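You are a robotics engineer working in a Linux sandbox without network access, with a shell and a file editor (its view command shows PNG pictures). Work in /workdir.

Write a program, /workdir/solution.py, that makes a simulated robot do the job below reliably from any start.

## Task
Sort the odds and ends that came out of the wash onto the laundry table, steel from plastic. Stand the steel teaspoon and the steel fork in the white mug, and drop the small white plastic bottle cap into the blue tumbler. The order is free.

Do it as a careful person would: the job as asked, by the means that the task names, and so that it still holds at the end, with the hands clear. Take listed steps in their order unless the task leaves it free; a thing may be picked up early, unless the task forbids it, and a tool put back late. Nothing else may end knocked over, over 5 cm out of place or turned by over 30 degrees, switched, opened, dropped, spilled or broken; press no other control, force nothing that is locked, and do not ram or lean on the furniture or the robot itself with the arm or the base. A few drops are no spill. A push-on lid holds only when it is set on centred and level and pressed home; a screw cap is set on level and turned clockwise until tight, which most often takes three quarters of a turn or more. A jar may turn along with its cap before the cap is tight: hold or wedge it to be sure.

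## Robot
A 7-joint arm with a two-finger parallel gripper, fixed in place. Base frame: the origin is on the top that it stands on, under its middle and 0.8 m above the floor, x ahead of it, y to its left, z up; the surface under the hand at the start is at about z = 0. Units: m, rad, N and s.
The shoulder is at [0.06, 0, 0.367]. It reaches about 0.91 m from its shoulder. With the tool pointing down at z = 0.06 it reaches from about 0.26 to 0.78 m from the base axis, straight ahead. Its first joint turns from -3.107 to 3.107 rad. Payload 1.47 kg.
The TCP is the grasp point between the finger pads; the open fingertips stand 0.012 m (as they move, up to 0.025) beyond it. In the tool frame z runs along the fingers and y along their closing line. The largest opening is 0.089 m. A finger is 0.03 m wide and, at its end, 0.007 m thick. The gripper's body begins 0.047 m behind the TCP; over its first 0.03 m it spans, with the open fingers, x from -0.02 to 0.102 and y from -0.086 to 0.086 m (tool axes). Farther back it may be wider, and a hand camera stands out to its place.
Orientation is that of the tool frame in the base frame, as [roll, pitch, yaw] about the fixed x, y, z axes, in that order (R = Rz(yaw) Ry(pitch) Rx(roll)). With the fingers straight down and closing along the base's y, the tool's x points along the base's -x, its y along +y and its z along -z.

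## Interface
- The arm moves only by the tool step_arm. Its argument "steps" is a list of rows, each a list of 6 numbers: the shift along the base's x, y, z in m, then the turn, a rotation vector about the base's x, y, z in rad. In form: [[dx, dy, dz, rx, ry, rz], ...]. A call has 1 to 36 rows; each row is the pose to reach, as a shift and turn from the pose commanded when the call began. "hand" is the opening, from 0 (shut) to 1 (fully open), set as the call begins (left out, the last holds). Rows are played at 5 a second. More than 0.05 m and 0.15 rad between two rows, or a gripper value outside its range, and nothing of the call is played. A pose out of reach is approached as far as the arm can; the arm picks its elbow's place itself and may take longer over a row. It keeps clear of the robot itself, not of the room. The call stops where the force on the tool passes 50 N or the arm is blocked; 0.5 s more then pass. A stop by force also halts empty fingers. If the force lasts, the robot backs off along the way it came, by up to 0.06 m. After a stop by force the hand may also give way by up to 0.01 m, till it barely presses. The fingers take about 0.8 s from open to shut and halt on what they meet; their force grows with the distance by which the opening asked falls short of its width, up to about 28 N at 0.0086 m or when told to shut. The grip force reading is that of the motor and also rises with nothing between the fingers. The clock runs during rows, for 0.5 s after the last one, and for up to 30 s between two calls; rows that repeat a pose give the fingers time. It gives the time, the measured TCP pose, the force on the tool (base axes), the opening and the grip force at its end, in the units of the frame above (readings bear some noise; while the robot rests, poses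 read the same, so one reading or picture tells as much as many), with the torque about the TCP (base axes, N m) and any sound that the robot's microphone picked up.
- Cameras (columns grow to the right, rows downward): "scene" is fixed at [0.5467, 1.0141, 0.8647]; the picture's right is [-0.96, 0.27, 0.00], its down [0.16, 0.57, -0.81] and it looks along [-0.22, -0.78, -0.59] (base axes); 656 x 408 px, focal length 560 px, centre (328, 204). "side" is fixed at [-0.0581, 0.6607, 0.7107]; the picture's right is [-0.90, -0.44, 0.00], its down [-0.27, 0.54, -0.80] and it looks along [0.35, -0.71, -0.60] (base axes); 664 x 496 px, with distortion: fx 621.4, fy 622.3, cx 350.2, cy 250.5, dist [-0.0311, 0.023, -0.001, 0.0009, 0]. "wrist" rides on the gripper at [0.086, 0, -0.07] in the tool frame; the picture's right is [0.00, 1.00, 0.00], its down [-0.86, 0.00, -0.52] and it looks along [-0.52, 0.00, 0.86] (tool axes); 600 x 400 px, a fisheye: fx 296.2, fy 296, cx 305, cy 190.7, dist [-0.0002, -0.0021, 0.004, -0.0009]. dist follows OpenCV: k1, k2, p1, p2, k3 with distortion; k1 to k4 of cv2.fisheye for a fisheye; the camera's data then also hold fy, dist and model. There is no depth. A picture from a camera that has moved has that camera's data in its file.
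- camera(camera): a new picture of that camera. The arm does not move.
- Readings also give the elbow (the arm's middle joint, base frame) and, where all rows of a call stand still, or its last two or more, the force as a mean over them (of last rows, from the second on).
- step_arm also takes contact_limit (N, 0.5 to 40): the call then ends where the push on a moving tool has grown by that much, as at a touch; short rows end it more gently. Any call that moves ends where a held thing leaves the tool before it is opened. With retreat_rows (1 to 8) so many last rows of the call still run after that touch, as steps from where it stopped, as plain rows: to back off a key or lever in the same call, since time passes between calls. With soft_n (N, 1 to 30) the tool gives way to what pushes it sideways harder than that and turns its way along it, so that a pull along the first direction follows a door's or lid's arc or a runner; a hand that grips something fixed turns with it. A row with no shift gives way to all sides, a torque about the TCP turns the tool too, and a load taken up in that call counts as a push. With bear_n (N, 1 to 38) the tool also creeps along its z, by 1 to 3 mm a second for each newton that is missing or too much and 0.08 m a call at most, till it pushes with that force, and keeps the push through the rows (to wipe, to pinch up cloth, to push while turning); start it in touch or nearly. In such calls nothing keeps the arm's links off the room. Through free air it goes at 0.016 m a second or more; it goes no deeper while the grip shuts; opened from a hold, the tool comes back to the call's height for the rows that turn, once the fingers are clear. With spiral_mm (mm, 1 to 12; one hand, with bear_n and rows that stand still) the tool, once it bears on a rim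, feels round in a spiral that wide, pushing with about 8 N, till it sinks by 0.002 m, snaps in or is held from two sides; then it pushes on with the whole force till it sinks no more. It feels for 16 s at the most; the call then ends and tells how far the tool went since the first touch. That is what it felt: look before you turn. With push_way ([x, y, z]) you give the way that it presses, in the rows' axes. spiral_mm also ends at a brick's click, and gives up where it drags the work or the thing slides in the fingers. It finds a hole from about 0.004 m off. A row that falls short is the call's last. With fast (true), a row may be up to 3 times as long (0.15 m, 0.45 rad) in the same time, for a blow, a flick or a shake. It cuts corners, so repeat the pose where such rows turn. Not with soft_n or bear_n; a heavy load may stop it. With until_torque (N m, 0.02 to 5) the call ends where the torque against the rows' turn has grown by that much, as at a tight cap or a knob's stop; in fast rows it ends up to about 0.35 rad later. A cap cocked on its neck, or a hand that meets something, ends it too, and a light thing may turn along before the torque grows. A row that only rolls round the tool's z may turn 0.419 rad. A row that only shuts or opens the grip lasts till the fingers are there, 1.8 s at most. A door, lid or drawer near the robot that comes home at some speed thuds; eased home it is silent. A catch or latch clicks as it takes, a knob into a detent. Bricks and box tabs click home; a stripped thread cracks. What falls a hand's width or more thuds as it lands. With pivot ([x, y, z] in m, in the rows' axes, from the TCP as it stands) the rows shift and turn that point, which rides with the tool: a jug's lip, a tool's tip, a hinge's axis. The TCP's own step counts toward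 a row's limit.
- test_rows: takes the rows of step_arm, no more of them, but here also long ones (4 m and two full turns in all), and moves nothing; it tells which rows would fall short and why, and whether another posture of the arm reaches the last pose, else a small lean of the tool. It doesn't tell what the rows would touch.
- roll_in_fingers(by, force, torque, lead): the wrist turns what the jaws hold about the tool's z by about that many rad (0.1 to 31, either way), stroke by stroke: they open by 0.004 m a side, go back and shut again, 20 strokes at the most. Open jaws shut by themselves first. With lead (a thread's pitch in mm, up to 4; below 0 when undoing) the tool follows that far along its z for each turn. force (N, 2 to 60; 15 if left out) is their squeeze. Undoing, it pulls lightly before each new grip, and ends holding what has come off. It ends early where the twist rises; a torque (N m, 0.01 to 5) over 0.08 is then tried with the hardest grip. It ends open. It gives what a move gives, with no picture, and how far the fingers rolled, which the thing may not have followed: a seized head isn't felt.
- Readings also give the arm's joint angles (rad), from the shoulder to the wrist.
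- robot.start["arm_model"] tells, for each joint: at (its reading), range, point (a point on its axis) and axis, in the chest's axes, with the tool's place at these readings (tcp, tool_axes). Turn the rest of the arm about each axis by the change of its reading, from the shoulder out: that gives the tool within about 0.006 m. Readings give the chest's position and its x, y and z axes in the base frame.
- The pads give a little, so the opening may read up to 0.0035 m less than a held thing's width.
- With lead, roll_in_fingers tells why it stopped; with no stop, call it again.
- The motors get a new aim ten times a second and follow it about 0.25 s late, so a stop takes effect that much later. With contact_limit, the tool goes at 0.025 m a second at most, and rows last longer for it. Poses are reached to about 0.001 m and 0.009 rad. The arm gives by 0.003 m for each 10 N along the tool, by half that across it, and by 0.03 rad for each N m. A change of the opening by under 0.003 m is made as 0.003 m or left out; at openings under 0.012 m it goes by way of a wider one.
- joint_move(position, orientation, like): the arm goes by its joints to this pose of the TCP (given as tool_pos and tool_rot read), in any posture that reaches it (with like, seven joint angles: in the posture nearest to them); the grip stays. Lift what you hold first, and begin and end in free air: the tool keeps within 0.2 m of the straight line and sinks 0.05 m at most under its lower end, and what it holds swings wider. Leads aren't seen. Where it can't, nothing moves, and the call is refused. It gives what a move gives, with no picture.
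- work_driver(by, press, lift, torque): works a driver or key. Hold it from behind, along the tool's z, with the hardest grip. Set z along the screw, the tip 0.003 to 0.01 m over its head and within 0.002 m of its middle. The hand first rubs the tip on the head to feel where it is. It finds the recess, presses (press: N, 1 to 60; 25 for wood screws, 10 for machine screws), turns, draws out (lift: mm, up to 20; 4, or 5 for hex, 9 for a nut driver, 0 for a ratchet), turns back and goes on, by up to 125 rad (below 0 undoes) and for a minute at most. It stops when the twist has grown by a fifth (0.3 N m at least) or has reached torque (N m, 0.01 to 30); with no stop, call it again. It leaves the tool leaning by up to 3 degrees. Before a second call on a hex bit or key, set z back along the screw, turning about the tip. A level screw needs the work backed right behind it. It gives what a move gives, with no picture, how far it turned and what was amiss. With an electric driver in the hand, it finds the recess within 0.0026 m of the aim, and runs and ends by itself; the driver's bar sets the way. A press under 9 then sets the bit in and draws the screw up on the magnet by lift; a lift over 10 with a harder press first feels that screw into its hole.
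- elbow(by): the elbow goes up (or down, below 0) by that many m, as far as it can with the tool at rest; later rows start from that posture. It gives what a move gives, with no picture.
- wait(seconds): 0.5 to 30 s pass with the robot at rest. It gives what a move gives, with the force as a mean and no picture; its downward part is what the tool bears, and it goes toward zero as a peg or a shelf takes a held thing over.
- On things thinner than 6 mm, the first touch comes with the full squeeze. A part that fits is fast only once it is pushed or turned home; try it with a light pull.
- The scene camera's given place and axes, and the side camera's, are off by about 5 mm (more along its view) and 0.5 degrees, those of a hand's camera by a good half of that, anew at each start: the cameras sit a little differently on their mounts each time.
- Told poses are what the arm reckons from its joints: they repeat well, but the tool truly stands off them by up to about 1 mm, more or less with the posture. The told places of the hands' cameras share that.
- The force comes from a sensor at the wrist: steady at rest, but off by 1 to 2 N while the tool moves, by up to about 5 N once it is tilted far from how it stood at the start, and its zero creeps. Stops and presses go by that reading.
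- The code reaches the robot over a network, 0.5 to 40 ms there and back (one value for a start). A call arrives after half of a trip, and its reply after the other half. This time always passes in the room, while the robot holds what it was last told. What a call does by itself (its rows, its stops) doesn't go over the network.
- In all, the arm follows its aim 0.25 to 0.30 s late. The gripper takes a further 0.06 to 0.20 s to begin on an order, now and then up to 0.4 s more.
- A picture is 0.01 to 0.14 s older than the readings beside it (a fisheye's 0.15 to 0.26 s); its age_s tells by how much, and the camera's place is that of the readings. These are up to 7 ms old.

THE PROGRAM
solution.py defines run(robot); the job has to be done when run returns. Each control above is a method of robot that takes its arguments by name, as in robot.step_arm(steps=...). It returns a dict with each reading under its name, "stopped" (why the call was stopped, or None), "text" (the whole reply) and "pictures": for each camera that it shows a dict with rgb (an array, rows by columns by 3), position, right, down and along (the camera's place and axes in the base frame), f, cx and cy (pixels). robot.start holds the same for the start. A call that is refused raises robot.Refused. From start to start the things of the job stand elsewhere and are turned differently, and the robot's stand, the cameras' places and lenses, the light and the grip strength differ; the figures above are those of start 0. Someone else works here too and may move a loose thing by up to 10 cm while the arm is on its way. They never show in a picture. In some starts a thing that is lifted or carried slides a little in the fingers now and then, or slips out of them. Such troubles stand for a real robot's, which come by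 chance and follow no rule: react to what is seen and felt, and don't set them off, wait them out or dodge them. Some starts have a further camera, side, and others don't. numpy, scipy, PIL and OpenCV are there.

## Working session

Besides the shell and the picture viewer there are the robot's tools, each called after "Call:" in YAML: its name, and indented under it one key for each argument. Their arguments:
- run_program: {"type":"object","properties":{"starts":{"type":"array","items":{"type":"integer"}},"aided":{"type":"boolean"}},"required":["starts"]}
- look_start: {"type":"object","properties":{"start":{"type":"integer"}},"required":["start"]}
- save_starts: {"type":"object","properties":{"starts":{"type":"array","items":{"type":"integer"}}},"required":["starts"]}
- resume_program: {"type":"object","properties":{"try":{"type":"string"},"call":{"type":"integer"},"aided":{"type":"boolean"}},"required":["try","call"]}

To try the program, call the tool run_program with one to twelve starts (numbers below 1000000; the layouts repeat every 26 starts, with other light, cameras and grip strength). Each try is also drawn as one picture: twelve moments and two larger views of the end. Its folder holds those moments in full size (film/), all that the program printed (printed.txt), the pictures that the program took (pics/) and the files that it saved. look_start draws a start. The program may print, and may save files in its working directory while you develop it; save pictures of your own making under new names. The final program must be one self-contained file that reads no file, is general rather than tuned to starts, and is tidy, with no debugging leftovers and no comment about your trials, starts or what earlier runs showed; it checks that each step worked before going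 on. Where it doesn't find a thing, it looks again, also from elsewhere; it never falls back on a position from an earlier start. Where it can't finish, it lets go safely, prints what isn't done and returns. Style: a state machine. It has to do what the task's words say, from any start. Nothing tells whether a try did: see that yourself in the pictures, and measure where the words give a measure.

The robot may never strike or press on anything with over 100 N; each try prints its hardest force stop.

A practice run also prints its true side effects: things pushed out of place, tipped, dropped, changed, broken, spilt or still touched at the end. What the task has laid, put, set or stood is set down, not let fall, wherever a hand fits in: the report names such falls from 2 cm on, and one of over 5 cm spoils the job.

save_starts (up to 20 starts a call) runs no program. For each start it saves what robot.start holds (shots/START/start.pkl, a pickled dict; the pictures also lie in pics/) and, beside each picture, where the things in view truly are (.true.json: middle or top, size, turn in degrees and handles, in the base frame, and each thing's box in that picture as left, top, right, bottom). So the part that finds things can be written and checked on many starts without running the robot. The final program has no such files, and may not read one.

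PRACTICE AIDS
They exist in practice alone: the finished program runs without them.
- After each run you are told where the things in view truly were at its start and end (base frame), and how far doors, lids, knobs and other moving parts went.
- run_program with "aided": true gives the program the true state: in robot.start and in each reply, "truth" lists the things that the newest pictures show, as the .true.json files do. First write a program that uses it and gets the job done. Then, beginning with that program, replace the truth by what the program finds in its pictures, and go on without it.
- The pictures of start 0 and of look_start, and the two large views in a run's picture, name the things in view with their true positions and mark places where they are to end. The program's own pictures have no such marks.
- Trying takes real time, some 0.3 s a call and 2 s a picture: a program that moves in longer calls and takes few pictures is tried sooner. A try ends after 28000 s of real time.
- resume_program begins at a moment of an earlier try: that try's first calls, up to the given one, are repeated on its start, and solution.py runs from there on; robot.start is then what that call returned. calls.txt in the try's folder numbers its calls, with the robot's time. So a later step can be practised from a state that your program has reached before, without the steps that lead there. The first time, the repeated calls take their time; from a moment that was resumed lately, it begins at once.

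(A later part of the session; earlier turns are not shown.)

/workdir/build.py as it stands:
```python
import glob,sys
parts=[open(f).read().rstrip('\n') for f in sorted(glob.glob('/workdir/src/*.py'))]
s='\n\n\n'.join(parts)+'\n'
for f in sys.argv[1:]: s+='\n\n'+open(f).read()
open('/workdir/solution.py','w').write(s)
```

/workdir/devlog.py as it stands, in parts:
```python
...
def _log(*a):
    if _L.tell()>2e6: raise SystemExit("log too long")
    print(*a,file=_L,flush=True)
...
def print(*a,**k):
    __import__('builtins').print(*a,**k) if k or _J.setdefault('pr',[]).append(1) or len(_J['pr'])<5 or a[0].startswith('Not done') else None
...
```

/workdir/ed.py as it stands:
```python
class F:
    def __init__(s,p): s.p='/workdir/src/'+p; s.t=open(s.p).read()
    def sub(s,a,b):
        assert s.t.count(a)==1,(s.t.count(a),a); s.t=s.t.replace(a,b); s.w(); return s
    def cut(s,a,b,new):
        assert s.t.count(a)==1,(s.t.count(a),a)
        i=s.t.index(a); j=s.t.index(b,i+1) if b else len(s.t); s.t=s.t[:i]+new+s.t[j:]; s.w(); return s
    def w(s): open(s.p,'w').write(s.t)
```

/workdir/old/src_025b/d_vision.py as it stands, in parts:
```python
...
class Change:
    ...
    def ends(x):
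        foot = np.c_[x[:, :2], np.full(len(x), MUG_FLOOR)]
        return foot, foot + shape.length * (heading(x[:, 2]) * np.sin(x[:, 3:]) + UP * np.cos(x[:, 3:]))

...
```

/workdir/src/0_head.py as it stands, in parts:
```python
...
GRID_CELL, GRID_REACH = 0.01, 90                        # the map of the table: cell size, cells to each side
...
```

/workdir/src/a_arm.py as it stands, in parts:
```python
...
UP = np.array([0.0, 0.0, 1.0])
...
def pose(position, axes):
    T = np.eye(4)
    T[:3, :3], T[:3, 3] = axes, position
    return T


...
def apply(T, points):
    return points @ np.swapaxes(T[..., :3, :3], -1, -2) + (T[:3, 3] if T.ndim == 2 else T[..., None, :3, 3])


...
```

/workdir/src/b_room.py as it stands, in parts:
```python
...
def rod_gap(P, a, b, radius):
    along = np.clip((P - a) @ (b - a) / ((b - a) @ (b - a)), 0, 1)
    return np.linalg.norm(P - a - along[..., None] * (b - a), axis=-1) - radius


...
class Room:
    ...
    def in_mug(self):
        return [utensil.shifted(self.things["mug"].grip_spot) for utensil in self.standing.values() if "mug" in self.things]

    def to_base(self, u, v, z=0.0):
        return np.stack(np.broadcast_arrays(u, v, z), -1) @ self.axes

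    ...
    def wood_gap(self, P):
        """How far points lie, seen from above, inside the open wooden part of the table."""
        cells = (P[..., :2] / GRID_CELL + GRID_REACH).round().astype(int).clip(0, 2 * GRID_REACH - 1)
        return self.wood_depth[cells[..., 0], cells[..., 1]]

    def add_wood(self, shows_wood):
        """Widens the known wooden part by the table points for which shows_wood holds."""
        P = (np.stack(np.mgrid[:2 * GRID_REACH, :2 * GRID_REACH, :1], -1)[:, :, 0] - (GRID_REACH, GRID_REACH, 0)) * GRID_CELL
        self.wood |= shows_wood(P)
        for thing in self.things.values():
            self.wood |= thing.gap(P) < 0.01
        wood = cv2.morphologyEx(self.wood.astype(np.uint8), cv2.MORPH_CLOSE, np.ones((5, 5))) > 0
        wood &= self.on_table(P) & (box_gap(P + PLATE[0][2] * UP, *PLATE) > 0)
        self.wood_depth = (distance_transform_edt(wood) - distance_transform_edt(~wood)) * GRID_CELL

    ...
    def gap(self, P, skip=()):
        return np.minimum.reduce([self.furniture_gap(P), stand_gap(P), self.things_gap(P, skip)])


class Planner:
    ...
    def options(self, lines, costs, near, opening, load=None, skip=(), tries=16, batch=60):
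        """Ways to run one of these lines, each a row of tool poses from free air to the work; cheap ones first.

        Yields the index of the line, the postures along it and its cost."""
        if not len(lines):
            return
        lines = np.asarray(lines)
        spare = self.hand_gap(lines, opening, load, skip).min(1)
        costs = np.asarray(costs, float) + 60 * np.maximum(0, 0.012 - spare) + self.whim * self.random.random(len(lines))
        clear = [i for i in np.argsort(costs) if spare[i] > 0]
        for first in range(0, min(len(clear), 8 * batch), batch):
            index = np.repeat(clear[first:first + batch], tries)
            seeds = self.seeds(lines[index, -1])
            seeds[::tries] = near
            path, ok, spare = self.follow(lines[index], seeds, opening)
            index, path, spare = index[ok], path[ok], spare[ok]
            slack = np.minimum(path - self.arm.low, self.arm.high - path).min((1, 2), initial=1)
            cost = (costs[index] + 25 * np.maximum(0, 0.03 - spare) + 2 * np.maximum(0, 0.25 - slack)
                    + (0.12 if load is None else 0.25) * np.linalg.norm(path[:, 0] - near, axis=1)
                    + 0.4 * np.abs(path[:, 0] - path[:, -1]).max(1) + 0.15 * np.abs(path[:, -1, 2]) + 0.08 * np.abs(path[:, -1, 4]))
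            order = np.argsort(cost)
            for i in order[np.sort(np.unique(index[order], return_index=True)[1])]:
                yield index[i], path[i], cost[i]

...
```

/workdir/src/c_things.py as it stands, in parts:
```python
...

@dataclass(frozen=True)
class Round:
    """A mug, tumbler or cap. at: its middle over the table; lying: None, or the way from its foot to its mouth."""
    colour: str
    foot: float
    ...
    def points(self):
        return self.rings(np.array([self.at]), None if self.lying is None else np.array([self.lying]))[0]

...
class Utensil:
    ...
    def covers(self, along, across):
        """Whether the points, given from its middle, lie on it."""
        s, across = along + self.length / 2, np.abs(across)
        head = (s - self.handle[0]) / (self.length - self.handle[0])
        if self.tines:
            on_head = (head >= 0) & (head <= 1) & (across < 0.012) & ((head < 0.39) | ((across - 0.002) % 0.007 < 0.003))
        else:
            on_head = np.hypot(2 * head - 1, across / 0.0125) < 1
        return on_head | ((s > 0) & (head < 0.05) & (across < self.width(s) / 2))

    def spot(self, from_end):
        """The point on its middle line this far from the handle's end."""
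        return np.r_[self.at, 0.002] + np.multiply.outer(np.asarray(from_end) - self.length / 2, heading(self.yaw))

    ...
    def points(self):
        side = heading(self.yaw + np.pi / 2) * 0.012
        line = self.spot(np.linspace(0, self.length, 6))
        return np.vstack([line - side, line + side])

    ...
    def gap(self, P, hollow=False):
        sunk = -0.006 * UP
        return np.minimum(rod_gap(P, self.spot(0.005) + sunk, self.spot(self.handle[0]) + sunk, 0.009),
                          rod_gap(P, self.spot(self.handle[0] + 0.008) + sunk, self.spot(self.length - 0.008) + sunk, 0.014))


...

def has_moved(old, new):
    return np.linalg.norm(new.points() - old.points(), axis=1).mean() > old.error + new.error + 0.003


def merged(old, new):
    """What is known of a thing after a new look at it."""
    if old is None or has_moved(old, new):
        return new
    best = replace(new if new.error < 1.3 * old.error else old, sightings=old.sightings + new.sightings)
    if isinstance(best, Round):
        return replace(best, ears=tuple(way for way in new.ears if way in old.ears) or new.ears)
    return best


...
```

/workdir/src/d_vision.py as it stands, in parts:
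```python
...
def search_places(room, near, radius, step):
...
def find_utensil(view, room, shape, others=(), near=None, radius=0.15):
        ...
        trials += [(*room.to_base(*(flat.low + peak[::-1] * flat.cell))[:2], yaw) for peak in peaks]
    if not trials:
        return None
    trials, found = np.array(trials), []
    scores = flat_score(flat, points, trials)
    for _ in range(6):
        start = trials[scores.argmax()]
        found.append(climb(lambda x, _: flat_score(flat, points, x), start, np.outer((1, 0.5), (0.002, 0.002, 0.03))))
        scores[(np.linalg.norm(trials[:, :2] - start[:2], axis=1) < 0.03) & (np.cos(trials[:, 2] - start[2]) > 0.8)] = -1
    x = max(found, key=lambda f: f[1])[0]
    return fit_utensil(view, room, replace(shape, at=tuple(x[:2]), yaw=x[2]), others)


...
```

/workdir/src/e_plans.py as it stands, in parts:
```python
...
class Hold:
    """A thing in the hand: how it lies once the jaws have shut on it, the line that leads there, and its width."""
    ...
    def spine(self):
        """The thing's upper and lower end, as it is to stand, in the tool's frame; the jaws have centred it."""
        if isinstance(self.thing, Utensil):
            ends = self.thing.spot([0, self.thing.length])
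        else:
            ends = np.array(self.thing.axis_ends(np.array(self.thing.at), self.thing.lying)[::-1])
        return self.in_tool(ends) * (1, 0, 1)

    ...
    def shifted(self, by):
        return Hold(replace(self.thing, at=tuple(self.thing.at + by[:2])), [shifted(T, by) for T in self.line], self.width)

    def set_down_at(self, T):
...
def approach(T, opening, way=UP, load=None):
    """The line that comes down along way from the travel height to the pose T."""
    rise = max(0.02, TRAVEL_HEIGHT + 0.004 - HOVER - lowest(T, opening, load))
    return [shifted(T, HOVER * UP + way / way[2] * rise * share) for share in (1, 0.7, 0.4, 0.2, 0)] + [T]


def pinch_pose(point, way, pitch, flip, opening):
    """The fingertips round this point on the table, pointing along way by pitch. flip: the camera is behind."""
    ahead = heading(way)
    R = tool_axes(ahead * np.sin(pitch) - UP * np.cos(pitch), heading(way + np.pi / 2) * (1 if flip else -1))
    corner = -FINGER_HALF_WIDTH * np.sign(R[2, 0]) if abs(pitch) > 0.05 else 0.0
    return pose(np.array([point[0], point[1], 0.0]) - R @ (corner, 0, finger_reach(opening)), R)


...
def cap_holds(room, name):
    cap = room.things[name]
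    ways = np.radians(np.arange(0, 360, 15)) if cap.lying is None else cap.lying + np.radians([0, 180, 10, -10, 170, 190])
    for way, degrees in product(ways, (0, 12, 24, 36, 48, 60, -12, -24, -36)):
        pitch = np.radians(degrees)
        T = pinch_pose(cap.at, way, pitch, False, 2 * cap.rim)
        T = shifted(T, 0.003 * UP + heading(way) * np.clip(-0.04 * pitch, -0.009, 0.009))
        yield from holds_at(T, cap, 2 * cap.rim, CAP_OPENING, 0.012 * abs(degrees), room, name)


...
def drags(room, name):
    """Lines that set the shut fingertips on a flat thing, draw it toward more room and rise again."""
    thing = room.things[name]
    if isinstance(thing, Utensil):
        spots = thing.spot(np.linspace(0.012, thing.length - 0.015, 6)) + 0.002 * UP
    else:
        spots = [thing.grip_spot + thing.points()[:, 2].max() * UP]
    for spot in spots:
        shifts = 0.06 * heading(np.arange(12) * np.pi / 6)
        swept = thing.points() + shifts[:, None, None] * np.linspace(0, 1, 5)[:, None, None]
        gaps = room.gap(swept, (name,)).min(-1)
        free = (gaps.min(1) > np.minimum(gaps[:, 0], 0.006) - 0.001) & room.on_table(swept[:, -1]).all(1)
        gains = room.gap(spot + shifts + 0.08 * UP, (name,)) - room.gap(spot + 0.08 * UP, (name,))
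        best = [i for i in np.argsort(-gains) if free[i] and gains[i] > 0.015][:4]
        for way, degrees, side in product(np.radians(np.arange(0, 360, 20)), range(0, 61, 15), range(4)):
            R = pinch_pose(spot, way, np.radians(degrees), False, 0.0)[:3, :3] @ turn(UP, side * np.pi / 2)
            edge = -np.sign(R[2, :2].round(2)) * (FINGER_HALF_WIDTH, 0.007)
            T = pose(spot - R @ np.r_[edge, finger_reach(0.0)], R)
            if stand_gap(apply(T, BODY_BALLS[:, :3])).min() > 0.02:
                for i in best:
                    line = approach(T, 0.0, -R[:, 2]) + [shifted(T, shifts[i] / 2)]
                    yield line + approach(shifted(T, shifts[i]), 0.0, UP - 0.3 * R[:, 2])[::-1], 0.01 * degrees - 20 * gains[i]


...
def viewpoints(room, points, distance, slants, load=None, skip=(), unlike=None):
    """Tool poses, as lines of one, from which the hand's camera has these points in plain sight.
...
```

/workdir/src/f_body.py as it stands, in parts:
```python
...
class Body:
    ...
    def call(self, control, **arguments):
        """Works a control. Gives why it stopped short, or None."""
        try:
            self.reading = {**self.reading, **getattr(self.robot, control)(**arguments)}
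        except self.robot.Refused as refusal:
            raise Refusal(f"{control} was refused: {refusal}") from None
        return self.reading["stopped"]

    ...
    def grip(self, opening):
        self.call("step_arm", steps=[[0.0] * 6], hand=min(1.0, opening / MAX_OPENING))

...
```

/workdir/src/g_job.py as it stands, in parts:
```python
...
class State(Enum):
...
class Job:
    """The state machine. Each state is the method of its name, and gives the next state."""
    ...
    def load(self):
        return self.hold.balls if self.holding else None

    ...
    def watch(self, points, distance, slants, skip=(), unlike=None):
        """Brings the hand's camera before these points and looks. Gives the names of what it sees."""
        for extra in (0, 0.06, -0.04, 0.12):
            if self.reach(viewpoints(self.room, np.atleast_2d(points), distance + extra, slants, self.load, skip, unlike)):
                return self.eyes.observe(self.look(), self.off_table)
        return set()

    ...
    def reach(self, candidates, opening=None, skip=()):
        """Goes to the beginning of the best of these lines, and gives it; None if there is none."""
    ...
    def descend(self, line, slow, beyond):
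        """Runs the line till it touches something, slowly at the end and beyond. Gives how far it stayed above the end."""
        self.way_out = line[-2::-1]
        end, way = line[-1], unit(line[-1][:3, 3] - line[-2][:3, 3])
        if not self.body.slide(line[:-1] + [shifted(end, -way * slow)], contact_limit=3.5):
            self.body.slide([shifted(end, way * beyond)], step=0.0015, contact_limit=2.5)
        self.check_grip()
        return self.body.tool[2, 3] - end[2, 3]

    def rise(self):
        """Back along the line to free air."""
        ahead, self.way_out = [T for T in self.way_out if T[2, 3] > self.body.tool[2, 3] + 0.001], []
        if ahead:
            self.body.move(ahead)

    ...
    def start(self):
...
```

Call:
run_program:
  starts: [0,9,16]
  aided: true

```text
start 0: the program ran to its end; ended at 177 s after 112 calls; force stops 0; side effects: none; picture: runs/037_start0/film.png
truly, at the start (base frame, m): teaspoon middle [0.202, 0.006, 0.002], turned 31.0 degrees; fork middle [0.26, 0.148, 0.002], turned -70.0 degrees; bottle cap middle [0.38, -0.122, 0.008], turned 15.0 degrees; plastic tumbler middle [0.295, 0.268, 0.053], turned 46.0 degrees; laundry window casement middle [0.483, -0.294, 0.692], turned to 0.0 degrees (shut 0.0, open 70.0); peg jaw middle [0.251, -0.245, 0.009], turned to -0.0 degrees (shut 0.0, open 18.0); clothes peg middle [0.244, -0.239, 0.009], turned 49.0 degrees; clothes peg middle [0.229, -0.223, 0.009], turned -131.0 degrees; peg jaw middle [0.222, -0.217, 0.009], turned to -0.0 degrees (shut 0.0, open 18.0); clothes peg middle [0.266, -0.26, 0.009], turned 42.0 degrees; peg jaw middle [0.272, -0.267, 0.009], turned to -0.0 degrees (shut 0.0, open 18.0); peg jaw middle [0.207, -0.201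, 0.009], turned to -0.0 degrees (shut 0.0, open 18.0); clothes peg middle [0.2, -0.195, 0.009], turned 48.0 degrees; peg jaw middle [0.288, -0.283, 0.009], turned to -0.0 degrees (shut 0.0, open 18.0); clothes peg middle [0.295, -0.289, 0.009], turned -132.0 degrees; peg jaw middle [0.185, -0.179, 0.009], turned to -0.0 degrees (shut 0.0, open 18.0)
truly, at the end (base frame, m): teaspoon middle [0.202, 0.006, 0.002], turned 31.0 degrees; mug top [0.567, 0.085, 0.004], turned 3.0 degrees; fork middle [0.26, 0.148, 0.002], turned -70.0 degrees; bottle cap middle [0.292, 0.267, 0.012], turned 134.0 degrees; plastic tumbler middle [0.295, 0.268, 0.053], turned 46.0 degrees; pillowcase middle [0.56, 0.435, 0.009], its own corners [[0.544, 0.22, 0.009], [0.757, 0.428, 0.015], [0.581, 0.628, 0.009], [0.366, 0.42, 0.011]], 100% lying open; enamel mug middle [0.582, 0.085, 0.043], turned 3.0 degrees
truly, parts that move: laundry window casement turns from 0 (shut) to 70 (open) degrees: 0 at the start, 0 to 0 on the way, 0 at the end; peg jaw turns from 0 (shut) to 18 (open) degrees: -0 at the start, -0 to -0 on the way, -0 at the end; peg jaw turns from 0 (shut) to 18 (open) degrees: -0 at the start, -0 to -0 on the way, -0 at the end; peg jaw turns from 0 (shut) to 18 (open) degrees: -0 at the start, -0 to -0 on the way, -0 at the end; peg jaw turns from 0 (shut) to 18 (open) degrees: -0 at the start, -0 to -0 on the way, -0 at the end; peg jaw turns from 0 (shut) to 18 (open) degrees: -0 at the start, -0 to -0 on the way, -0 at the end; peg jaw turns from 0 (shut) to 18 (open) degrees: -0 at the start, -0 to -0 on the way, -0 at the end; peg jaw turns from 0 (shut) to 18 (open) degrees: -0 at the start, -0 to -0 on the way, -0 at the end
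cap, grasp: the jaws shut to 0.0281 m, not to 0.0340 m
The cap is in the tumbler.
Not done: the fork was not seen to be in the mug.
Not done: the teaspoon was not seen to be in the mug.

start 9: the program ran to its end; ended at 65 s after 47 calls; force stops 0; side effects: none; picture: runs/037_start9/film.png
truly, at the start (base frame, m): teaspoon middle [0.199, -0.099, 0.002], turned 110.0 degrees; fork middle [0.116, -0.202, 0.002], turned 180.0 degrees; bottle cap middle [0.238, -0.209, 0.008], turned 146.0 degrees; plastic tumbler middle [0.351, -0.157, 0.053], turned -53.0 degrees; enamel mug middle [0.349, -0.366, 0.043], turned 179.0 degrees; laundry window casement middle [0.083, -0.549, 0.692], turned to 0.0 degrees (shut 0.0, open 70.0); clothes peg middle [-0.046, -0.32, 0.009], turned -176.0 degrees; clothes peg middle [-0.046, -0.341, 0.009], turned 4.0 degrees; peg jaw middle [-0.046, -0.35, 0.009], turned to -0.0 degrees (shut 0.0, open 18.0); peg jaw middle [-0.046, -0.311, 0.009], turned to -0.0 degrees (shut 0.0, open 18.0); peg jaw middle [-0.046, -0.288, 0.009], turned to -0.0 degrees (shut 0.0, open 18.0); clothes peg middle [-0.046, -0.372, 0.009], turned -3.0 degrees; clothes peg middle [-0.046, -0.279, 0.009], turned 3.0 degrees; peg jaw middle [-0.046, -0.381, 0.009], turned to -0.0 degrees (shut 0.0, open 18.0); peg jaw middle [-0.046, -0.257, 0.009], turned to -0.0 degrees (shut 0.0, open 18.0); clothes peg middle [-0.046, -0.248, 0.009], turned 3.0 degrees
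truly, at the end (base frame, m): teaspoon middle [0.199, -0.099, 0.002], turned 110.0 degrees; fork middle [0.116, -0.202, 0.002], turned 180.0 degrees; bottle cap middle [0.351, -0.157, 0.012], turned 167.0 degrees; plastic tumbler middle [0.351, -0.157, 0.053], turned -53.0 degrees; enamel mug middle [0.349, -0.366, 0.043], turned 179.0 degrees; pillowcase middle [0.653, -0.088, 0.009], its own corners [[0.49, -0.229, 0.009], [0.788, -0.232, 0.015], [0.805, 0.034, 0.009], [0.506, 0.038, 0.011]], 100% lying open
truly, parts that move: laundry window casement turns from 0 (shut) to 70 (open) degrees: 0 at the start, 0 to 0 on the way, 0 at the end; peg jaw turns from 0 (shut) to 18 (open) degrees: -0 at the start, -0 to -0 on the way, -0 at the end; peg jaw turns from 0 (shut) to 18 (open) degrees: -0 at the start, -0 to -0 on the way, -0 at the end; peg jaw turns from 0 (shut) to 18 (open) degrees: -0 at the start, -0 to -0 on the way, -0 at the end; peg jaw turns from 0 (shut) to 18 (open) degrees: -0 at the start, -0 to -0 on the way, -0 at the end; peg jaw turns from 0 (shut) to 18 (open) degrees: -0 at the start, -0 to -0 on the way, -0 at the end; peg jaw turns from 0 (shut) to 18 (open) degrees: -0 at the start, -0 to -0 on the way, -0 at the end
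The cap is in the tumbler.
Not done: the fork was not seen to be in the mug.
Not done: the teaspoon was not seen to be in the mug.

start 16: the program ran to its end; ended at 76 s after 51 calls; force stops 0; side effects: none; picture: runs/037_start16/film.png
truly, at the start (base frame, m): teaspoon middle [0.206, -0.096, 0.002], turned 151.0 degrees; mug top [0.402, -0.177, 0.004], turned -16.0 degrees; fork middle [0.171, -0.21, 0.002], turned -9.0 degrees; bottle cap middle [0.208, -0.357, 0.008], turned 93.0 degrees; plastic tumbler middle [0.377, 0.088, 0.053], turned -83.0 degrees; enamel mug middle [0.416, -0.181, 0.043], turned -16.0 degrees; pillowcase middle [0.703, -0.038, 0.009], its own corners [[0.54, -0.179, 0.009], [0.838, -0.182, 0.015], [0.855, 0.084, 0.009], [0.556, 0.088, 0.011]], 100% lying open
truly, at the end (base frame, m): teaspoon middle [0.206, -0.096, 0.002], turned 151.0 degrees; mug top [0.402, -0.177, 0.004], turned -16.0 degrees; fork middle [0.171, -0.21, 0.002], turned -9.0 degrees; bottle cap middle [0.377, 0.088, 0.012], turned -151.0 degrees; plastic tumbler middle [0.376, 0.087, 0.053], turned -83.0 degrees; enamel mug middle [0.416, -0.181, 0.043], turned -16.0 degrees; pillowcase middle [0.703, -0.038, 0.009], its own corners [[0.54, -0.179, 0.009], [0.838, -0.182, 0.015], [0.855, 0.084, 0.009], [0.556, 0.088, 0.011]], 100% lying open
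truly, parts that move: peg jaw turns from 0 (shut) to 18 (open) degrees: -0 at the start, -0 to -0 on the way, -0 at the end; peg jaw turns from 0 (shut) to 18 (open) degrees: -0 at the start, -0 to -0 on the way, -0 at the end; peg jaw turns from 0 (shut) to 18 (open) degrees: -0 at the start, -0 to -0 on the way, -0 at the end; peg jaw turns from 0 (shut) to 18 (open) degrees: -0 at the start, -0 to -0 on the way, -0 at the end; peg jaw turns from 0 (shut) to 18 (open) degrees: -0 at the start, -0 to -0 on the way, -0 at the end; peg jaw turns from 0 (shut) to 18 (open) degrees: -0 at the start, -0 to -0 on the way, -0 at the end; peg jaw turns from 0 (shut) to 18 (open) degrees: -0 at the start, -0 to -0 on the way, -0 at the end
The cap is in the tumbler.
Not done: the fork was not seen to be in the mug.
Not done: the teaspoon was not seen to be in the mug.
```

```bash
cd /workdir && for s in 0 9 16; do echo == $s; grep -E "STATE (drag|grasp|set_d|deliver|verify)|SETBACK|NOTE|MOVED|SLID" runs/037_start$s/log.txt | cut -c1-150 | head -40; done
```

```text
== 0
   NOTE floor 0.39
STATE grasp cap [67s]
   MOVED cap [0.38, -0.122, 0.008] -> [0.326, -0.161, 0.008] 15.0 0
SETBACK cap grasp the jaws shut to 0.0281 m, not to 0.0340 m
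   NOTE floor 0.41
STATE grasp cap [120s]
NOTE no line
  49 step_arm 0.6067415730337079 cl= t=89.7 p=[0.4088 0.0313 0.1574] f=[-0.6 -0.1 -0.3] m=[-0.06 -0.05  0.06] w=0.0536 g=0.0    off=[-59.7  -1.1 145.5
NOTE dropped 2
   NOTE floor 0.37
STATE grasp cap [187s]
  71 step_arm 0.6067415730337079 cl= t=125.8 p=[ 0.3796 -0.0045  0.1987] f=[-0.3  0.1 -0.3] m=[-0.06 -0.04  0.01] w=0.0541 g=0.0    off=[-13.  -10.9 1
NOTE dropped 3
   NOTE floor 0.38
STATE grasp cap [258s]
STATE deliver cap [294s]
  107 step_arm 0.6067415730337079 cl= t=171.8 p=[0.2945 0.2673 0.1391] f=[-0.6  0.1  0. ] m=[-0.02 -0.09  0.  ] w=0.0536 g=0.0    off=[ -1.5   1.9 107
STATE verify cap [314s]
   NOTE floor 1.50
== 9
   NOTE floor 0.53
STATE grasp cap [57s]
NOTE no line
NOTE no line
NOTE no line
STATE deliver cap [82s]
  42 step_arm 0.6067415730337079 cl= t=59.9 p=[ 0.3511 -0.1567  0.1384] f=[0.1 0.3 0.1] m=[-0.03  0.03  0.  ] w=0.0536 g=0.0    off=[ -0.2  -0.7 106.7
STATE verify cap [103s]
   NOTE floor 1.72
== 16
   NOTE floor 0.29
STATE grasp cap [66s]
NOTE no line
NOTE no line
NOTE no line
STATE deliver cap [106s]
  46 step_arm 0.6067415730337079 cl= t=70.7 p=[0.3812 0.0912 0.1483] f=[ 0.2 -0.1  0. ] m=[0.02 0.03 0.01] w=0.0536 g=0.1    off=[  1.2  -0.5 112.5] S
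STATE verify cap [126s]
   NOTE floor 1.48
```

```bash
cd /workdir && ls runs | tail -5; grep -A14 "NOTE dropped" runs/037_start0/log.txt | grep -E "OBS|dropped" | cut -c1-140; python - <<'EOF'
import pickle,glob
last=None
for f in sorted(glob.glob('runs/037_start0/look_*')):
    t=pickle.load(open(f,'rb'))['truth'].get('cap')
    if t and (t['centre'],t['tilt'])!=last: last=(t['centre'],t['tilt']); print(f[-7:-4],last)
EOF
```

```text
035_start23
036_start23
037_start0
037_start16
037_start9
NOTE dropped 2
   OBS tumb 1.00 e=3 d=1.6 | *mug 0.94 e=4 d=0.4 ears13 | fork 0.94 e=4 d=1.0 dy=0 | *teas 0.93 e=5 d=1.2 dy=0 | *cap 1.00 e=4 d=0.7 0.9s [ 
   OBS *tumb 1.00 e=3 d=1.8 | mug 0.94 e=4 d=0.3 ears13 | *fork 0.94 e=4 d=1.1 dy=0 | *teas 0.89 e=6 d=1.2 dy=0 | cap 1.00 e=4 d=0.9 0.7s [ 
   OBS tumb 1.00 e=3 d=1.8 | mug 0.94 e=4 d=0.3 ears13 | *fork 0.94 e=4 d=1.3 dy=0 | *teas 0.91 e=5 d=1.3 dy=0 | *cap 1.00 e=3 d=1.2 0.8s [ 
NOTE dropped 3
   OBS tumb 1.00 e=3 d=1.7 | *mug 0.97 e=4 d=0.9 ears13 | *fork 0.94 e=5 d=1.0 dy=0 | *teas 0.87 e=7 d=1.8 dy=-1 | *cap 1.00 e=4 d=1.2 1.3s 
   OBS *tumb 1.00 e=3 d=1.3 | mug 0.97 e=4 d=0.8 ears13 | *fork 0.94 e=4 d=0.8 dy=0 | *teas 0.92 e=6 d=2.0 dy=-1 | *cap 1.00 e=4 d=1.0 0.8s 
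   OBS tumb 1.00 e=3 d=1.3 | *mug 0.87 e=4 d=0.6 ears13 | fork 0.94 e=4 d=0.8 dy=0 | teas 0.92 e=6 d=2.0 dy=-1 | *cap 1.00 e=3 d=0.7 0.8s [ 
007 ([0.38, -0.122, 0.008], 0)
031 ([0.326, -0.161, 0.008], 0)
054 ([0.41, -0.068, 0.008], 180)
076 ([0.391, -0.06, 0.008], 0)
094 ([0.293, 0.268, 0.154], 0)
102 ([0.294, 0.268, 0.12], 0)
112 ([0.292, 0.267, 0.012], 0)
```

```bash
cd /workdir && cat > probe3.py <<'EOF'
_carry=Job.carry
_cap_holds=cap_holds
def cap_holds(room,name):
    H=_cap_holds(room,name)
    return H if _J.get('k') else [(h,c) for h,c in H if abs(h.line[-1][2,0]+np.sin(np.radians(48)))<0.01 or abs(h.line[-1][2,0]-np.sin(np.radians(48)))<0.01]
def _pc(self):
    k=_J['k']=_J.get('k',0)+1
    if self.name=='cap' and k<=1:
        room=self.room; mid=self.hold.spine.mean(0); lines=[]
        for at in search_places(room,room.to_base(0.27,room.wall-0.25)[:2],0.2,0.04):
            if room.gap(np.r_[at,0.02])<0.05 or room.wood_gap(np.r_[at,0])<0.08: continue
            for way in np.radians(np.arange(0,360,30)):
                R=pinch_pose((0,0),way,np.radians(-42),False,0.034)[:3,:3]; T=pose(np.r_[at,0.022]-R@mid,R)
                lines.append((approach(T,0.034,UP,self.hold.balls),0))
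        line=self.reach(lines,self.opening)
        if not line: _log('NOTE no line',len(lines)); return None
        self.descend(line,0.01,0.006)
        self.body.grip(self.opening); self.body.call('wait',seconds=1); self.last_places['cap']=apply(self.body.tool,mid)*(1,1,0)
        self.holding=False; self.rise(); _log('NOTE dropped',k)
        return State.CHOOSE
    return _carry(self)
Job.carry=_pc
_choose=Job.choose
def _ch(self):
    if 'cap' in self.placed or self.tries['cap']>=7: return None
    s=_choose(self); self.name='cap'; return s
Job.choose=_ch
EOF
python build.py devlog.py probe3.py; cat > cp.py <<'EOF'
import pickle,glob,sys
last=None
for f in sorted(glob.glob(f'runs/{sys.argv[1]}/look_*')):
    t=pickle.load(open(f,'rb'))['truth'].get(sys.argv[2])
    if t and (t['centre'],t['tilt'])!=last: last=(t['centre'],t['tilt']); print(f[-7:-4],last,t['yaw'])
EOF
```

```text
(no output)
```

Call:
run_program:
  starts: [9,16]
  aided: true

```text
start 9: the program ran to its end; ended at 141 s after 93 calls; force stops 0; side effects: none; picture: runs/038_start9/film.png
truly, at the start (base frame, m): teaspoon middle [0.199, -0.099, 0.002], turned 110.0 degrees; fork middle [0.116, -0.202, 0.002], turned 180.0 degrees; bottle cap middle [0.238, -0.209, 0.008], turned 146.0 degrees; plastic tumbler middle [0.351, -0.157, 0.053], turned -53.0 degrees; enamel mug middle [0.349, -0.366, 0.043], turned 179.0 degrees; laundry window casement middle [0.083, -0.549, 0.692], turned to 0.0 degrees (shut 0.0, open 70.0); clothes peg middle [-0.046, -0.32, 0.009], turned -176.0 degrees; clothes peg middle [-0.046, -0.341, 0.009], turned 4.0 degrees; peg jaw middle [-0.046, -0.35, 0.009], turned to -0.0 degrees (shut 0.0, open 18.0); peg jaw middle [-0.046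, -0.311, 0.009], turned to -0.0 degrees (shut 0.0, open 18.0); peg jaw middle [-0.046, -0.288, 0.009], turned to -0.0 degrees (shut 0.0, open 18.0); clothes peg middle [-0.046, -0.372, 0.009], turned -3.0 degrees; clothes peg middle [-0.046, -0.279, 0.009], turned 3.0 degrees; peg jaw middle [-0.046, -0.381, 0.009], turned to -0.0 degrees (shut 0.0, open 18.0); peg jaw middle [-0.046, -0.257, 0.009], turned to -0.0 degrees (shut 0.0, open 18.0); clothes peg middle [-0.046, -0.248, 0.009], turned 3.0 degrees
truly, at the end (base frame, m): teaspoon middle [0.199, -0.099, 0.002], turned 110.0 degrees; fork middle [0.116, -0.202, 0.002], turned 180.0 degrees; bottle cap middle [0.359, -0.15, 0.023], turned 101.0 degrees; plastic tumbler middle [0.35, -0.157, 0.053], turned -53.0 degrees; enamel mug middle [0.349, -0.366, 0.043], turned 179.0 degrees; peg jaw middle [-0.046, -0.218, 0.009], turned to -0.0 degrees (shut 0.0, open 18.0); clothes peg middle [-0.046, -0.227, 0.009], turned -177.0 degrees; clothes peg middle [-0.046, -0.248, 0.009], turned 3.0 degrees; peg jaw middle [-0.046, -0.257, 0.009], turned to -0.0 degrees (shut 0.0, open 18.0); pillowcase middle [0.653, -0.088, 0.009], its own corners [[0.49, -0.229, 0.009], [0.788, -0.232, 0.015], [0.805, 0.034, 0.009], [0.506, 0.038, 0.011]], 100% lying open; clothes peg middle [-0.046, -0.279, 0.009], turned 3.0 degrees; peg jaw middle [-0.046, -0.288, 0.009], turned to -0.0 degrees (shut 0.0, open 18.0); peg jaw middle [-0.046, -0.311, 0.009], turned to -0.0 degrees (shut 0.0, open 18.0); clothes peg middle [-0.046, -0.32, 0.009], turned -176.0 degrees
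truly, parts that move: laundry window casement turns from 0 (shut) to 70 (open) degrees: 0 at the start, 0 to 0 on the way, 0 at the end; peg jaw turns from 0 (shut) to 18 (open) degrees: -0 at the start, -0 to -0 on the way, -0 at the end; peg jaw turns from 0 (shut) to 18 (open) degrees: -0 at the start, -0 to -0 on the way, -0 at the end; peg jaw turns from 0 (shut) to 18 (open) degrees: -0 at the start, -0 to -0 on the way, -0 at the end; peg jaw turns from 0 (shut) to 18 (open) degrees: -0 at the start, -0 to -0 on the way, -0 at the end; peg jaw turns from 0 (shut) to 18 (open) degrees: -0 at the start, -0 to -0 on the way, -0 at the end; peg jaw turns from 0 (shut) to 18 (open) degrees: -0 at the start, -0 to -0 on the way, -0 at the end; peg jaw turns from 0 (shut) to 18 (open) degrees: -0 at the start, -0 to -0 on the way, -0 at the end
cap, approach: it has been moved
The cap is in the tumbler.
Not done: the fork was not seen to be in the mug.
Not done: the teaspoon was not seen to be in the mug.

start 16: the program ran to its end; ended at 307 s after 208 calls; force stops 0; side effects: none; picture: runs/038_start16/film.png
truly, at the start (base frame, m): teaspoon middle [0.206, -0.096, 0.002], turned 151.0 degrees; mug top [0.402, -0.177, 0.004], turned -16.0 degrees; fork middle [0.171, -0.21, 0.002], turned -9.0 degrees; bottle cap middle [0.208, -0.357, 0.008], turned 93.0 degrees; plastic tumbler middle [0.377, 0.088, 0.053], turned -83.0 degrees; enamel mug middle [0.416, -0.181, 0.043], turned -16.0 degrees; pillowcase middle [0.703, -0.038, 0.009], its own corners [[0.54, -0.179, 0.009], [0.838, -0.182, 0.015], [0.855, 0.084, 0.009], [0.556, 0.088, 0.011]], 100% lying open
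truly, at the end (base frame, m): teaspoon middle [0.206, -0.096, 0.002], turned 151.0 degrees; fork middle [0.171, -0.21, 0.002], turned -9.0 degrees; bottle cap middle [0.376, 0.079, 0.023], turned -152.0 degrees; plastic tumbler middle [0.377, 0.088, 0.053], turned -83.0 degrees; enamel mug middle [0.416, -0.181, 0.043], turned -16.0 degrees; pillowcase middle [0.703, -0.038, 0.009], its own corners [[0.54, -0.179, 0.009], [0.838, -0.182, 0.015], [0.855, 0.084, 0.009], [0.556, 0.088, 0.011]], 100% lying open
truly, parts that move: peg jaw turns from 0 (shut) to 18 (open) degrees: -0 at the start, -0 to -0 on the way, -0 at the end; peg jaw turns from 0 (shut) to 18 (open) degrees: -0 at the start, -0 to -0 on the way, -0 at the end; peg jaw turns from 0 (shut) to 18 (open) degrees: -0 at the start, -0 to -0 on the way, -0 at the end; peg jaw turns from 0 (shut) to 18 (open) degrees: -0 at the start, -0 to -0 on the way, -0 at the end; peg jaw turns from 0 (shut) to 18 (open) degrees: -0 at the start, -0 to -0 on the way, -0 at the end; peg jaw turns from 0 (shut) to 18 (open) degrees: -0 at the start, -0 to -0 on the way, -0 at the end; peg jaw turns from 0 (shut) to 18 (open) degrees: -0 at the start, -0 to -0 on the way, -0 at the end; peg jaw turns from 0 (shut) to 18 (open) degrees: -0 at the start, -0 to -0 on the way, -0 at the end
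cap, approach: it has been moved
cap, approach: it has been moved
cap, approach: it has been moved
cap, approach: it has been moved
Not done: the fork was not seen to be in the mug.
Not done: the teaspoon was not seen to be in the mug.
```

```bash
cd /workdir && for s in 9 16; do echo == $s; grep -E "STATE (drag|grasp|set_d|deliver|verify)|SETBACK|NOTE|MOVED" runs/038_start$s/log.txt | cut -c1-150 | head -30; python cp.py 038_start$s cap; grep -A40 "NOTE dropped" runs/038_start$s/log.txt | grep -o -E "\*?cap [01].[0-9]+ e=[0-9]+ d=[0-9.]+" | tr '\n' ';'; done
```

```text
== 9
   NOTE floor 0.50
STATE grasp cap [59s]
NOTE dropped 1
   NOTE floor 0.53
SETBACK cap approach it has been moved
   NOTE floor 0.51
STATE grasp cap [182s]
STATE deliver cap [211s]
STATE verify cap [231s]
   NOTE floor 1.43
007 ([0.238, -0.209, 0.008], 0) 146.0
044 ([0.178, -0.354, 0.017], 90) 150.0
075 ([0.351, -0.155, 0.165], 79) 154.0
083 ([0.351, -0.156, 0.131], 78) 155.0
093 ([0.359, -0.15, 0.023], 118) 101.0
*cap 0.88 e=3 d=0.4;cap 0.88 e=3 d=0.5;*cap 0.88 e=3 d=0.8;*cap 0.86 e=2 d=1.3;cap 0.86 e=2 d=1.3;*cap 0.88 e=3 d=0.6;== 16
   NOTE floor 0.30
STATE grasp cap [63s]
NOTE dropped 1
   NOTE floor 0.29
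SETBACK cap approach it has been moved
   NOTE floor 0.30
SETBACK cap approach it has been moved
   NOTE floor 0.33
SETBACK cap approach it has been moved
   NOTE floor 0.28
SETBACK cap approach it has been moved
   NOTE floor 0.34
SETBACK cap approach it has been moved
   NOTE floor 0.38
SETBACK cap approach it has been moved
   NOTE floor 0.35
SETBACK cap approach it has been moved
   NOTE floor 0.27
SETBACK cap approach it has been moved
   NOTE floor 0.31
SETBACK cap approach it has been moved
   NOTE floor 0.36
SETBACK cap approach it has been moved
   NOTE floor 0.38
STATE grasp cap [518s]
STATE deliver cap [556s]
STATE verify cap [577s]
   NOTE floor 1.08
004 ([0.208, -0.357, 0.008], 0) 93.0
042 ([0.379, -0.026, 0.017], 90) -90.0
190 ([0.376, 0.089, 0.165], 66) 161.0
198 ([0.377, 0.088, 0.129], 66) 160.0
208 ([0.376, 0.079, 0.023], 124) -152.0
*cap 0.88 e=3 d=0.5;*cap 0.88 e=4 d=0.5;*cap 0.88 e=3 d=0.5;*cap 0.92 e=3 d=9.3;*cap 0.88 e=4 d=0.6;*cap 0.88 e=3 d=0.3;
```

```bash
cd /workdir && cat > e1.py <<'EOF'
from ed import F
F('c_things.py').cut('def has_moved(old, new):','def merged','''def has_moved(old, new):
    apart = np.linalg.norm(new.points()[:, None] - old.points(), axis=-1)
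    shifts = apart.diagonal() if isinstance(old, Utensil) else np.r_[np.linalg.norm(new.middle - old.middle), apart.min(1).mean()]
    return shifts.mean() > old.error + new.error + 0.003


''')
F('c_things.py').cut('def has_moved(old, new):','def merged','''def has_moved(old, new):
    apart = np.linalg.norm(new.points()[:, None] - old.points(), axis=-1)
    turned = apart.diagonal() if isinstance(old, Utensil) else apart.min(1)
    return max(np.linalg.norm(new.middle - old.middle), turned.mean()) > old.error + new.error + 0.003


''')
EOF
python e1.py; awk 'length>120 {print FILENAME":"FNR": "length}' src/*.py; python build.py; python -m pyflakes solution.py 2>&1 | head; for w in $(grep -oE "^(def |class )?[A-Za-z_]+" src/*.py | cut -d: -f2 | awk '{print $NF}' | sort -u); do c=$(grep -cw $w solution.py); [ $c -le 1 ] && echo unused? $w; done; for w in $(grep -oE "^    def [a-z_]+" solution.py | awk '{print $2}' | sort -u); do c=$(grep -cw $w solution.py); [ $c -le 1 ] && echo method? $w; done; cat build.py
```

```text
src/b_room.py:45: 124
src/b_room.py:67: 125
src/b_room.py:169: 121
src/b_room.py:180: 132
src/c_things.py:87: 121
src/c_things.py:122: 125
src/d_vision.py:339: 121
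src/e_plans.py:74: 123
src/e_plans.py:144: 122
src/e_plans.py:185: 127
src/g_job.py:87: 123
src/g_job.py:180: 123
python3.13: No module named pyflakes
method? choose
method? deliver
method? drag
method? inspect
method? recover
method? review
method? set_down
method? verify
import glob,sys
parts=[open(f).read().rstrip('\n') for f in sorted(glob.glob('/workdir/src/*.py'))]
s='\n\n\n'.join(parts)+'\n'
for f in sys.argv[1:]: s+='\n\n'+open(f).read()
open('/workdir/solution.py','w').write(s)
```

```bash
cd /workdir && cat > e1.py <<'EOF'
from ed import F
f=F('b_room.py')
f.sub('''        return [utensil.shifted(self.things["mug"].grip_spot) for utensil in self.standing.values() if "mug" in self.things]
''','''        mug = self.things.get("mug")
        return [utensil.shifted(mug.grip_spot) for utensil in self.standing.values()] if mug else []
''')
f.sub('''        P = (np.stack(np.mgrid[:2 * GRID_REACH, :2 * GRID_REACH, :1], -1)[:, :, 0] - (GRID_REACH, GRID_REACH, 0)) * GRID_CELL
''','''        P = np.stack(np.mgrid[-GRID_REACH:GRID_REACH, -GRID_REACH:GRID_REACH, :1], -1)[:, :, 0] * GRID_CELL
''')
f.sub('''        costs = np.asarray(costs, float) + 60 * np.maximum(0, 0.012 - spare) + self.whim * self.random.random(len(lines))
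''','''        costs = 60 * np.maximum(0, 0.012 - spare) + costs + self.whim * self.random.random(len(lines))
''')
f.sub('''.max(1) + 0.15 * np.abs(path[:, -1, 2]) + 0.08 * np.abs(path[:, -1, 4]))''','''.max(1) + np.abs(path[:, -1, [2, 4]]) @ (0.15, 0.08))''')
f=F('c_things.py')
f.sub('''            on_head = (head >= 0) & (head <= 1) & (across < 0.012) & ((head < 0.39) | ((across - 0.002) % 0.007 < 0.003))
''','''            on_tine = (across - 0.002) % 0.007 < 0.003
            on_head = (head >= 0) & (head <= 1) & (across < 0.012) & ((head < 0.39) | on_tine)
''')
f.cut('''        sunk = -0.006 * UP''','''

@dataclass(frozen=True)
class Standing''','''        ends = self.spot([0.005, self.handle[0], self.handle[0] + 0.008, self.length - 0.008]) - 0.006 * UP
        return np.minimum(rod_gap(P, *ends[:2], 0.009), rod_gap(P, *ends[2:], 0.014))
''')
f=F('d_vision.py')
f.sub('''        scores[(np.linalg.norm(trials[:, :2] - start[:2], axis=1) < 0.03) & (np.cos(trials[:, 2] - start[2]) > 0.8)] = -1
''','''        apart = trials - start
        scores[(np.linalg.norm(apart[:, :2], axis=1) < 0.03) & (np.cos(apart[:, 2]) > 0.8)] = -1
''')
f=F('e_plans.py')
f.sub('''        return Hold(replace(self.thing, at=tuple(self.thing.at + by[:2])), [shifted(T, by) for T in self.line], self.width)
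''','''        thing = replace(self.thing, at=tuple(self.thing.at + by[:2]))
        return Hold(thing, [shifted(T, by) for T in self.line], self.width)
''')
f.sub('''    ways = np.radians(np.arange(0, 360, 15)) if cap.lying is None else cap.lying + np.radians([0, 180, 10, -10, 170, 190])
''','''    ways = np.radians(range(0, 360, 15)) if cap.lying is None else cap.lying + np.radians([0, 180, 10, -10, 170, 190])
''')
f.sub('''                    yield line + approach(shifted(T, shifts[i]), 0.0, UP - 0.3 * R[:, 2])[::-1], 0.01 * degrees - 20 * gains[i]
''','''                    line += approach(shifted(T, shifts[i]), 0.0, UP - 0.3 * R[:, 2])[::-1]
                    yield line, 0.01 * degrees - 20 * gains[i]
''')
f=F('g_job.py')
f.sub('''        for extra in (0, 0.06, -0.04, 0.12):
            if self.reach(viewpoints(self.room, np.atleast_2d(points), distance + extra, slants, self.load, skip, unlike)):
''','''        points = np.atleast_2d(points)
        for extra in (0, 0.06, -0.04, 0.12):
            if self.reach(viewpoints(self.room, points, distance + extra, slants, self.load, skip, unlike)):
''')
f.sub('''"""Runs the line till it touches something, slowly at the end and beyond. Gives how far it stayed above the end."""''','''"""Runs the line till it touches, slowly at its end and beyond. Gives how far it stayed above the end."""''')
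EOF
python e1.py; awk 'length>120 {print FILENAME":"FNR": "length}' src/*.py; OMP_NUM_THREADS=1 python t16.py f 7 12 4 23; python build.py devlog.py; cp -r src old/src_039
```

```text
 7 f: shift | f 0A   way   45 lean 28 ent -21 c=0.8 dq=2.1 shift | t 0B   way  -15 lean 10 ent -21 c=2.3 dq=2.8 clear 4 touch at 10/40 [12s]
12 f: | f 20A  way  -61 lean 28 ent -21 c=0.9 dq=2.7 shift | t 10A  way  -31 lean 20 ent -21 c=2.2 dq=2.9 clear 4 touch at 15/35 [11s]
 4 f: shift | f 0A   way   45 lean 20 ent -21 c=0.8 dq=1.9 | t 10B  way   15 lean 20 ent -21 c=2.2 dq=2.9 clear 4 touch at 15/35 [8s]
23 f: | f 0A   way  -31 lean 10 ent -21 c=1.1 dq=2.5 shift | t 0B   way   -1 lean 10 ent -21 c=2.3 dq=2.9 clear 4 touch at 15/35 [9s]
```

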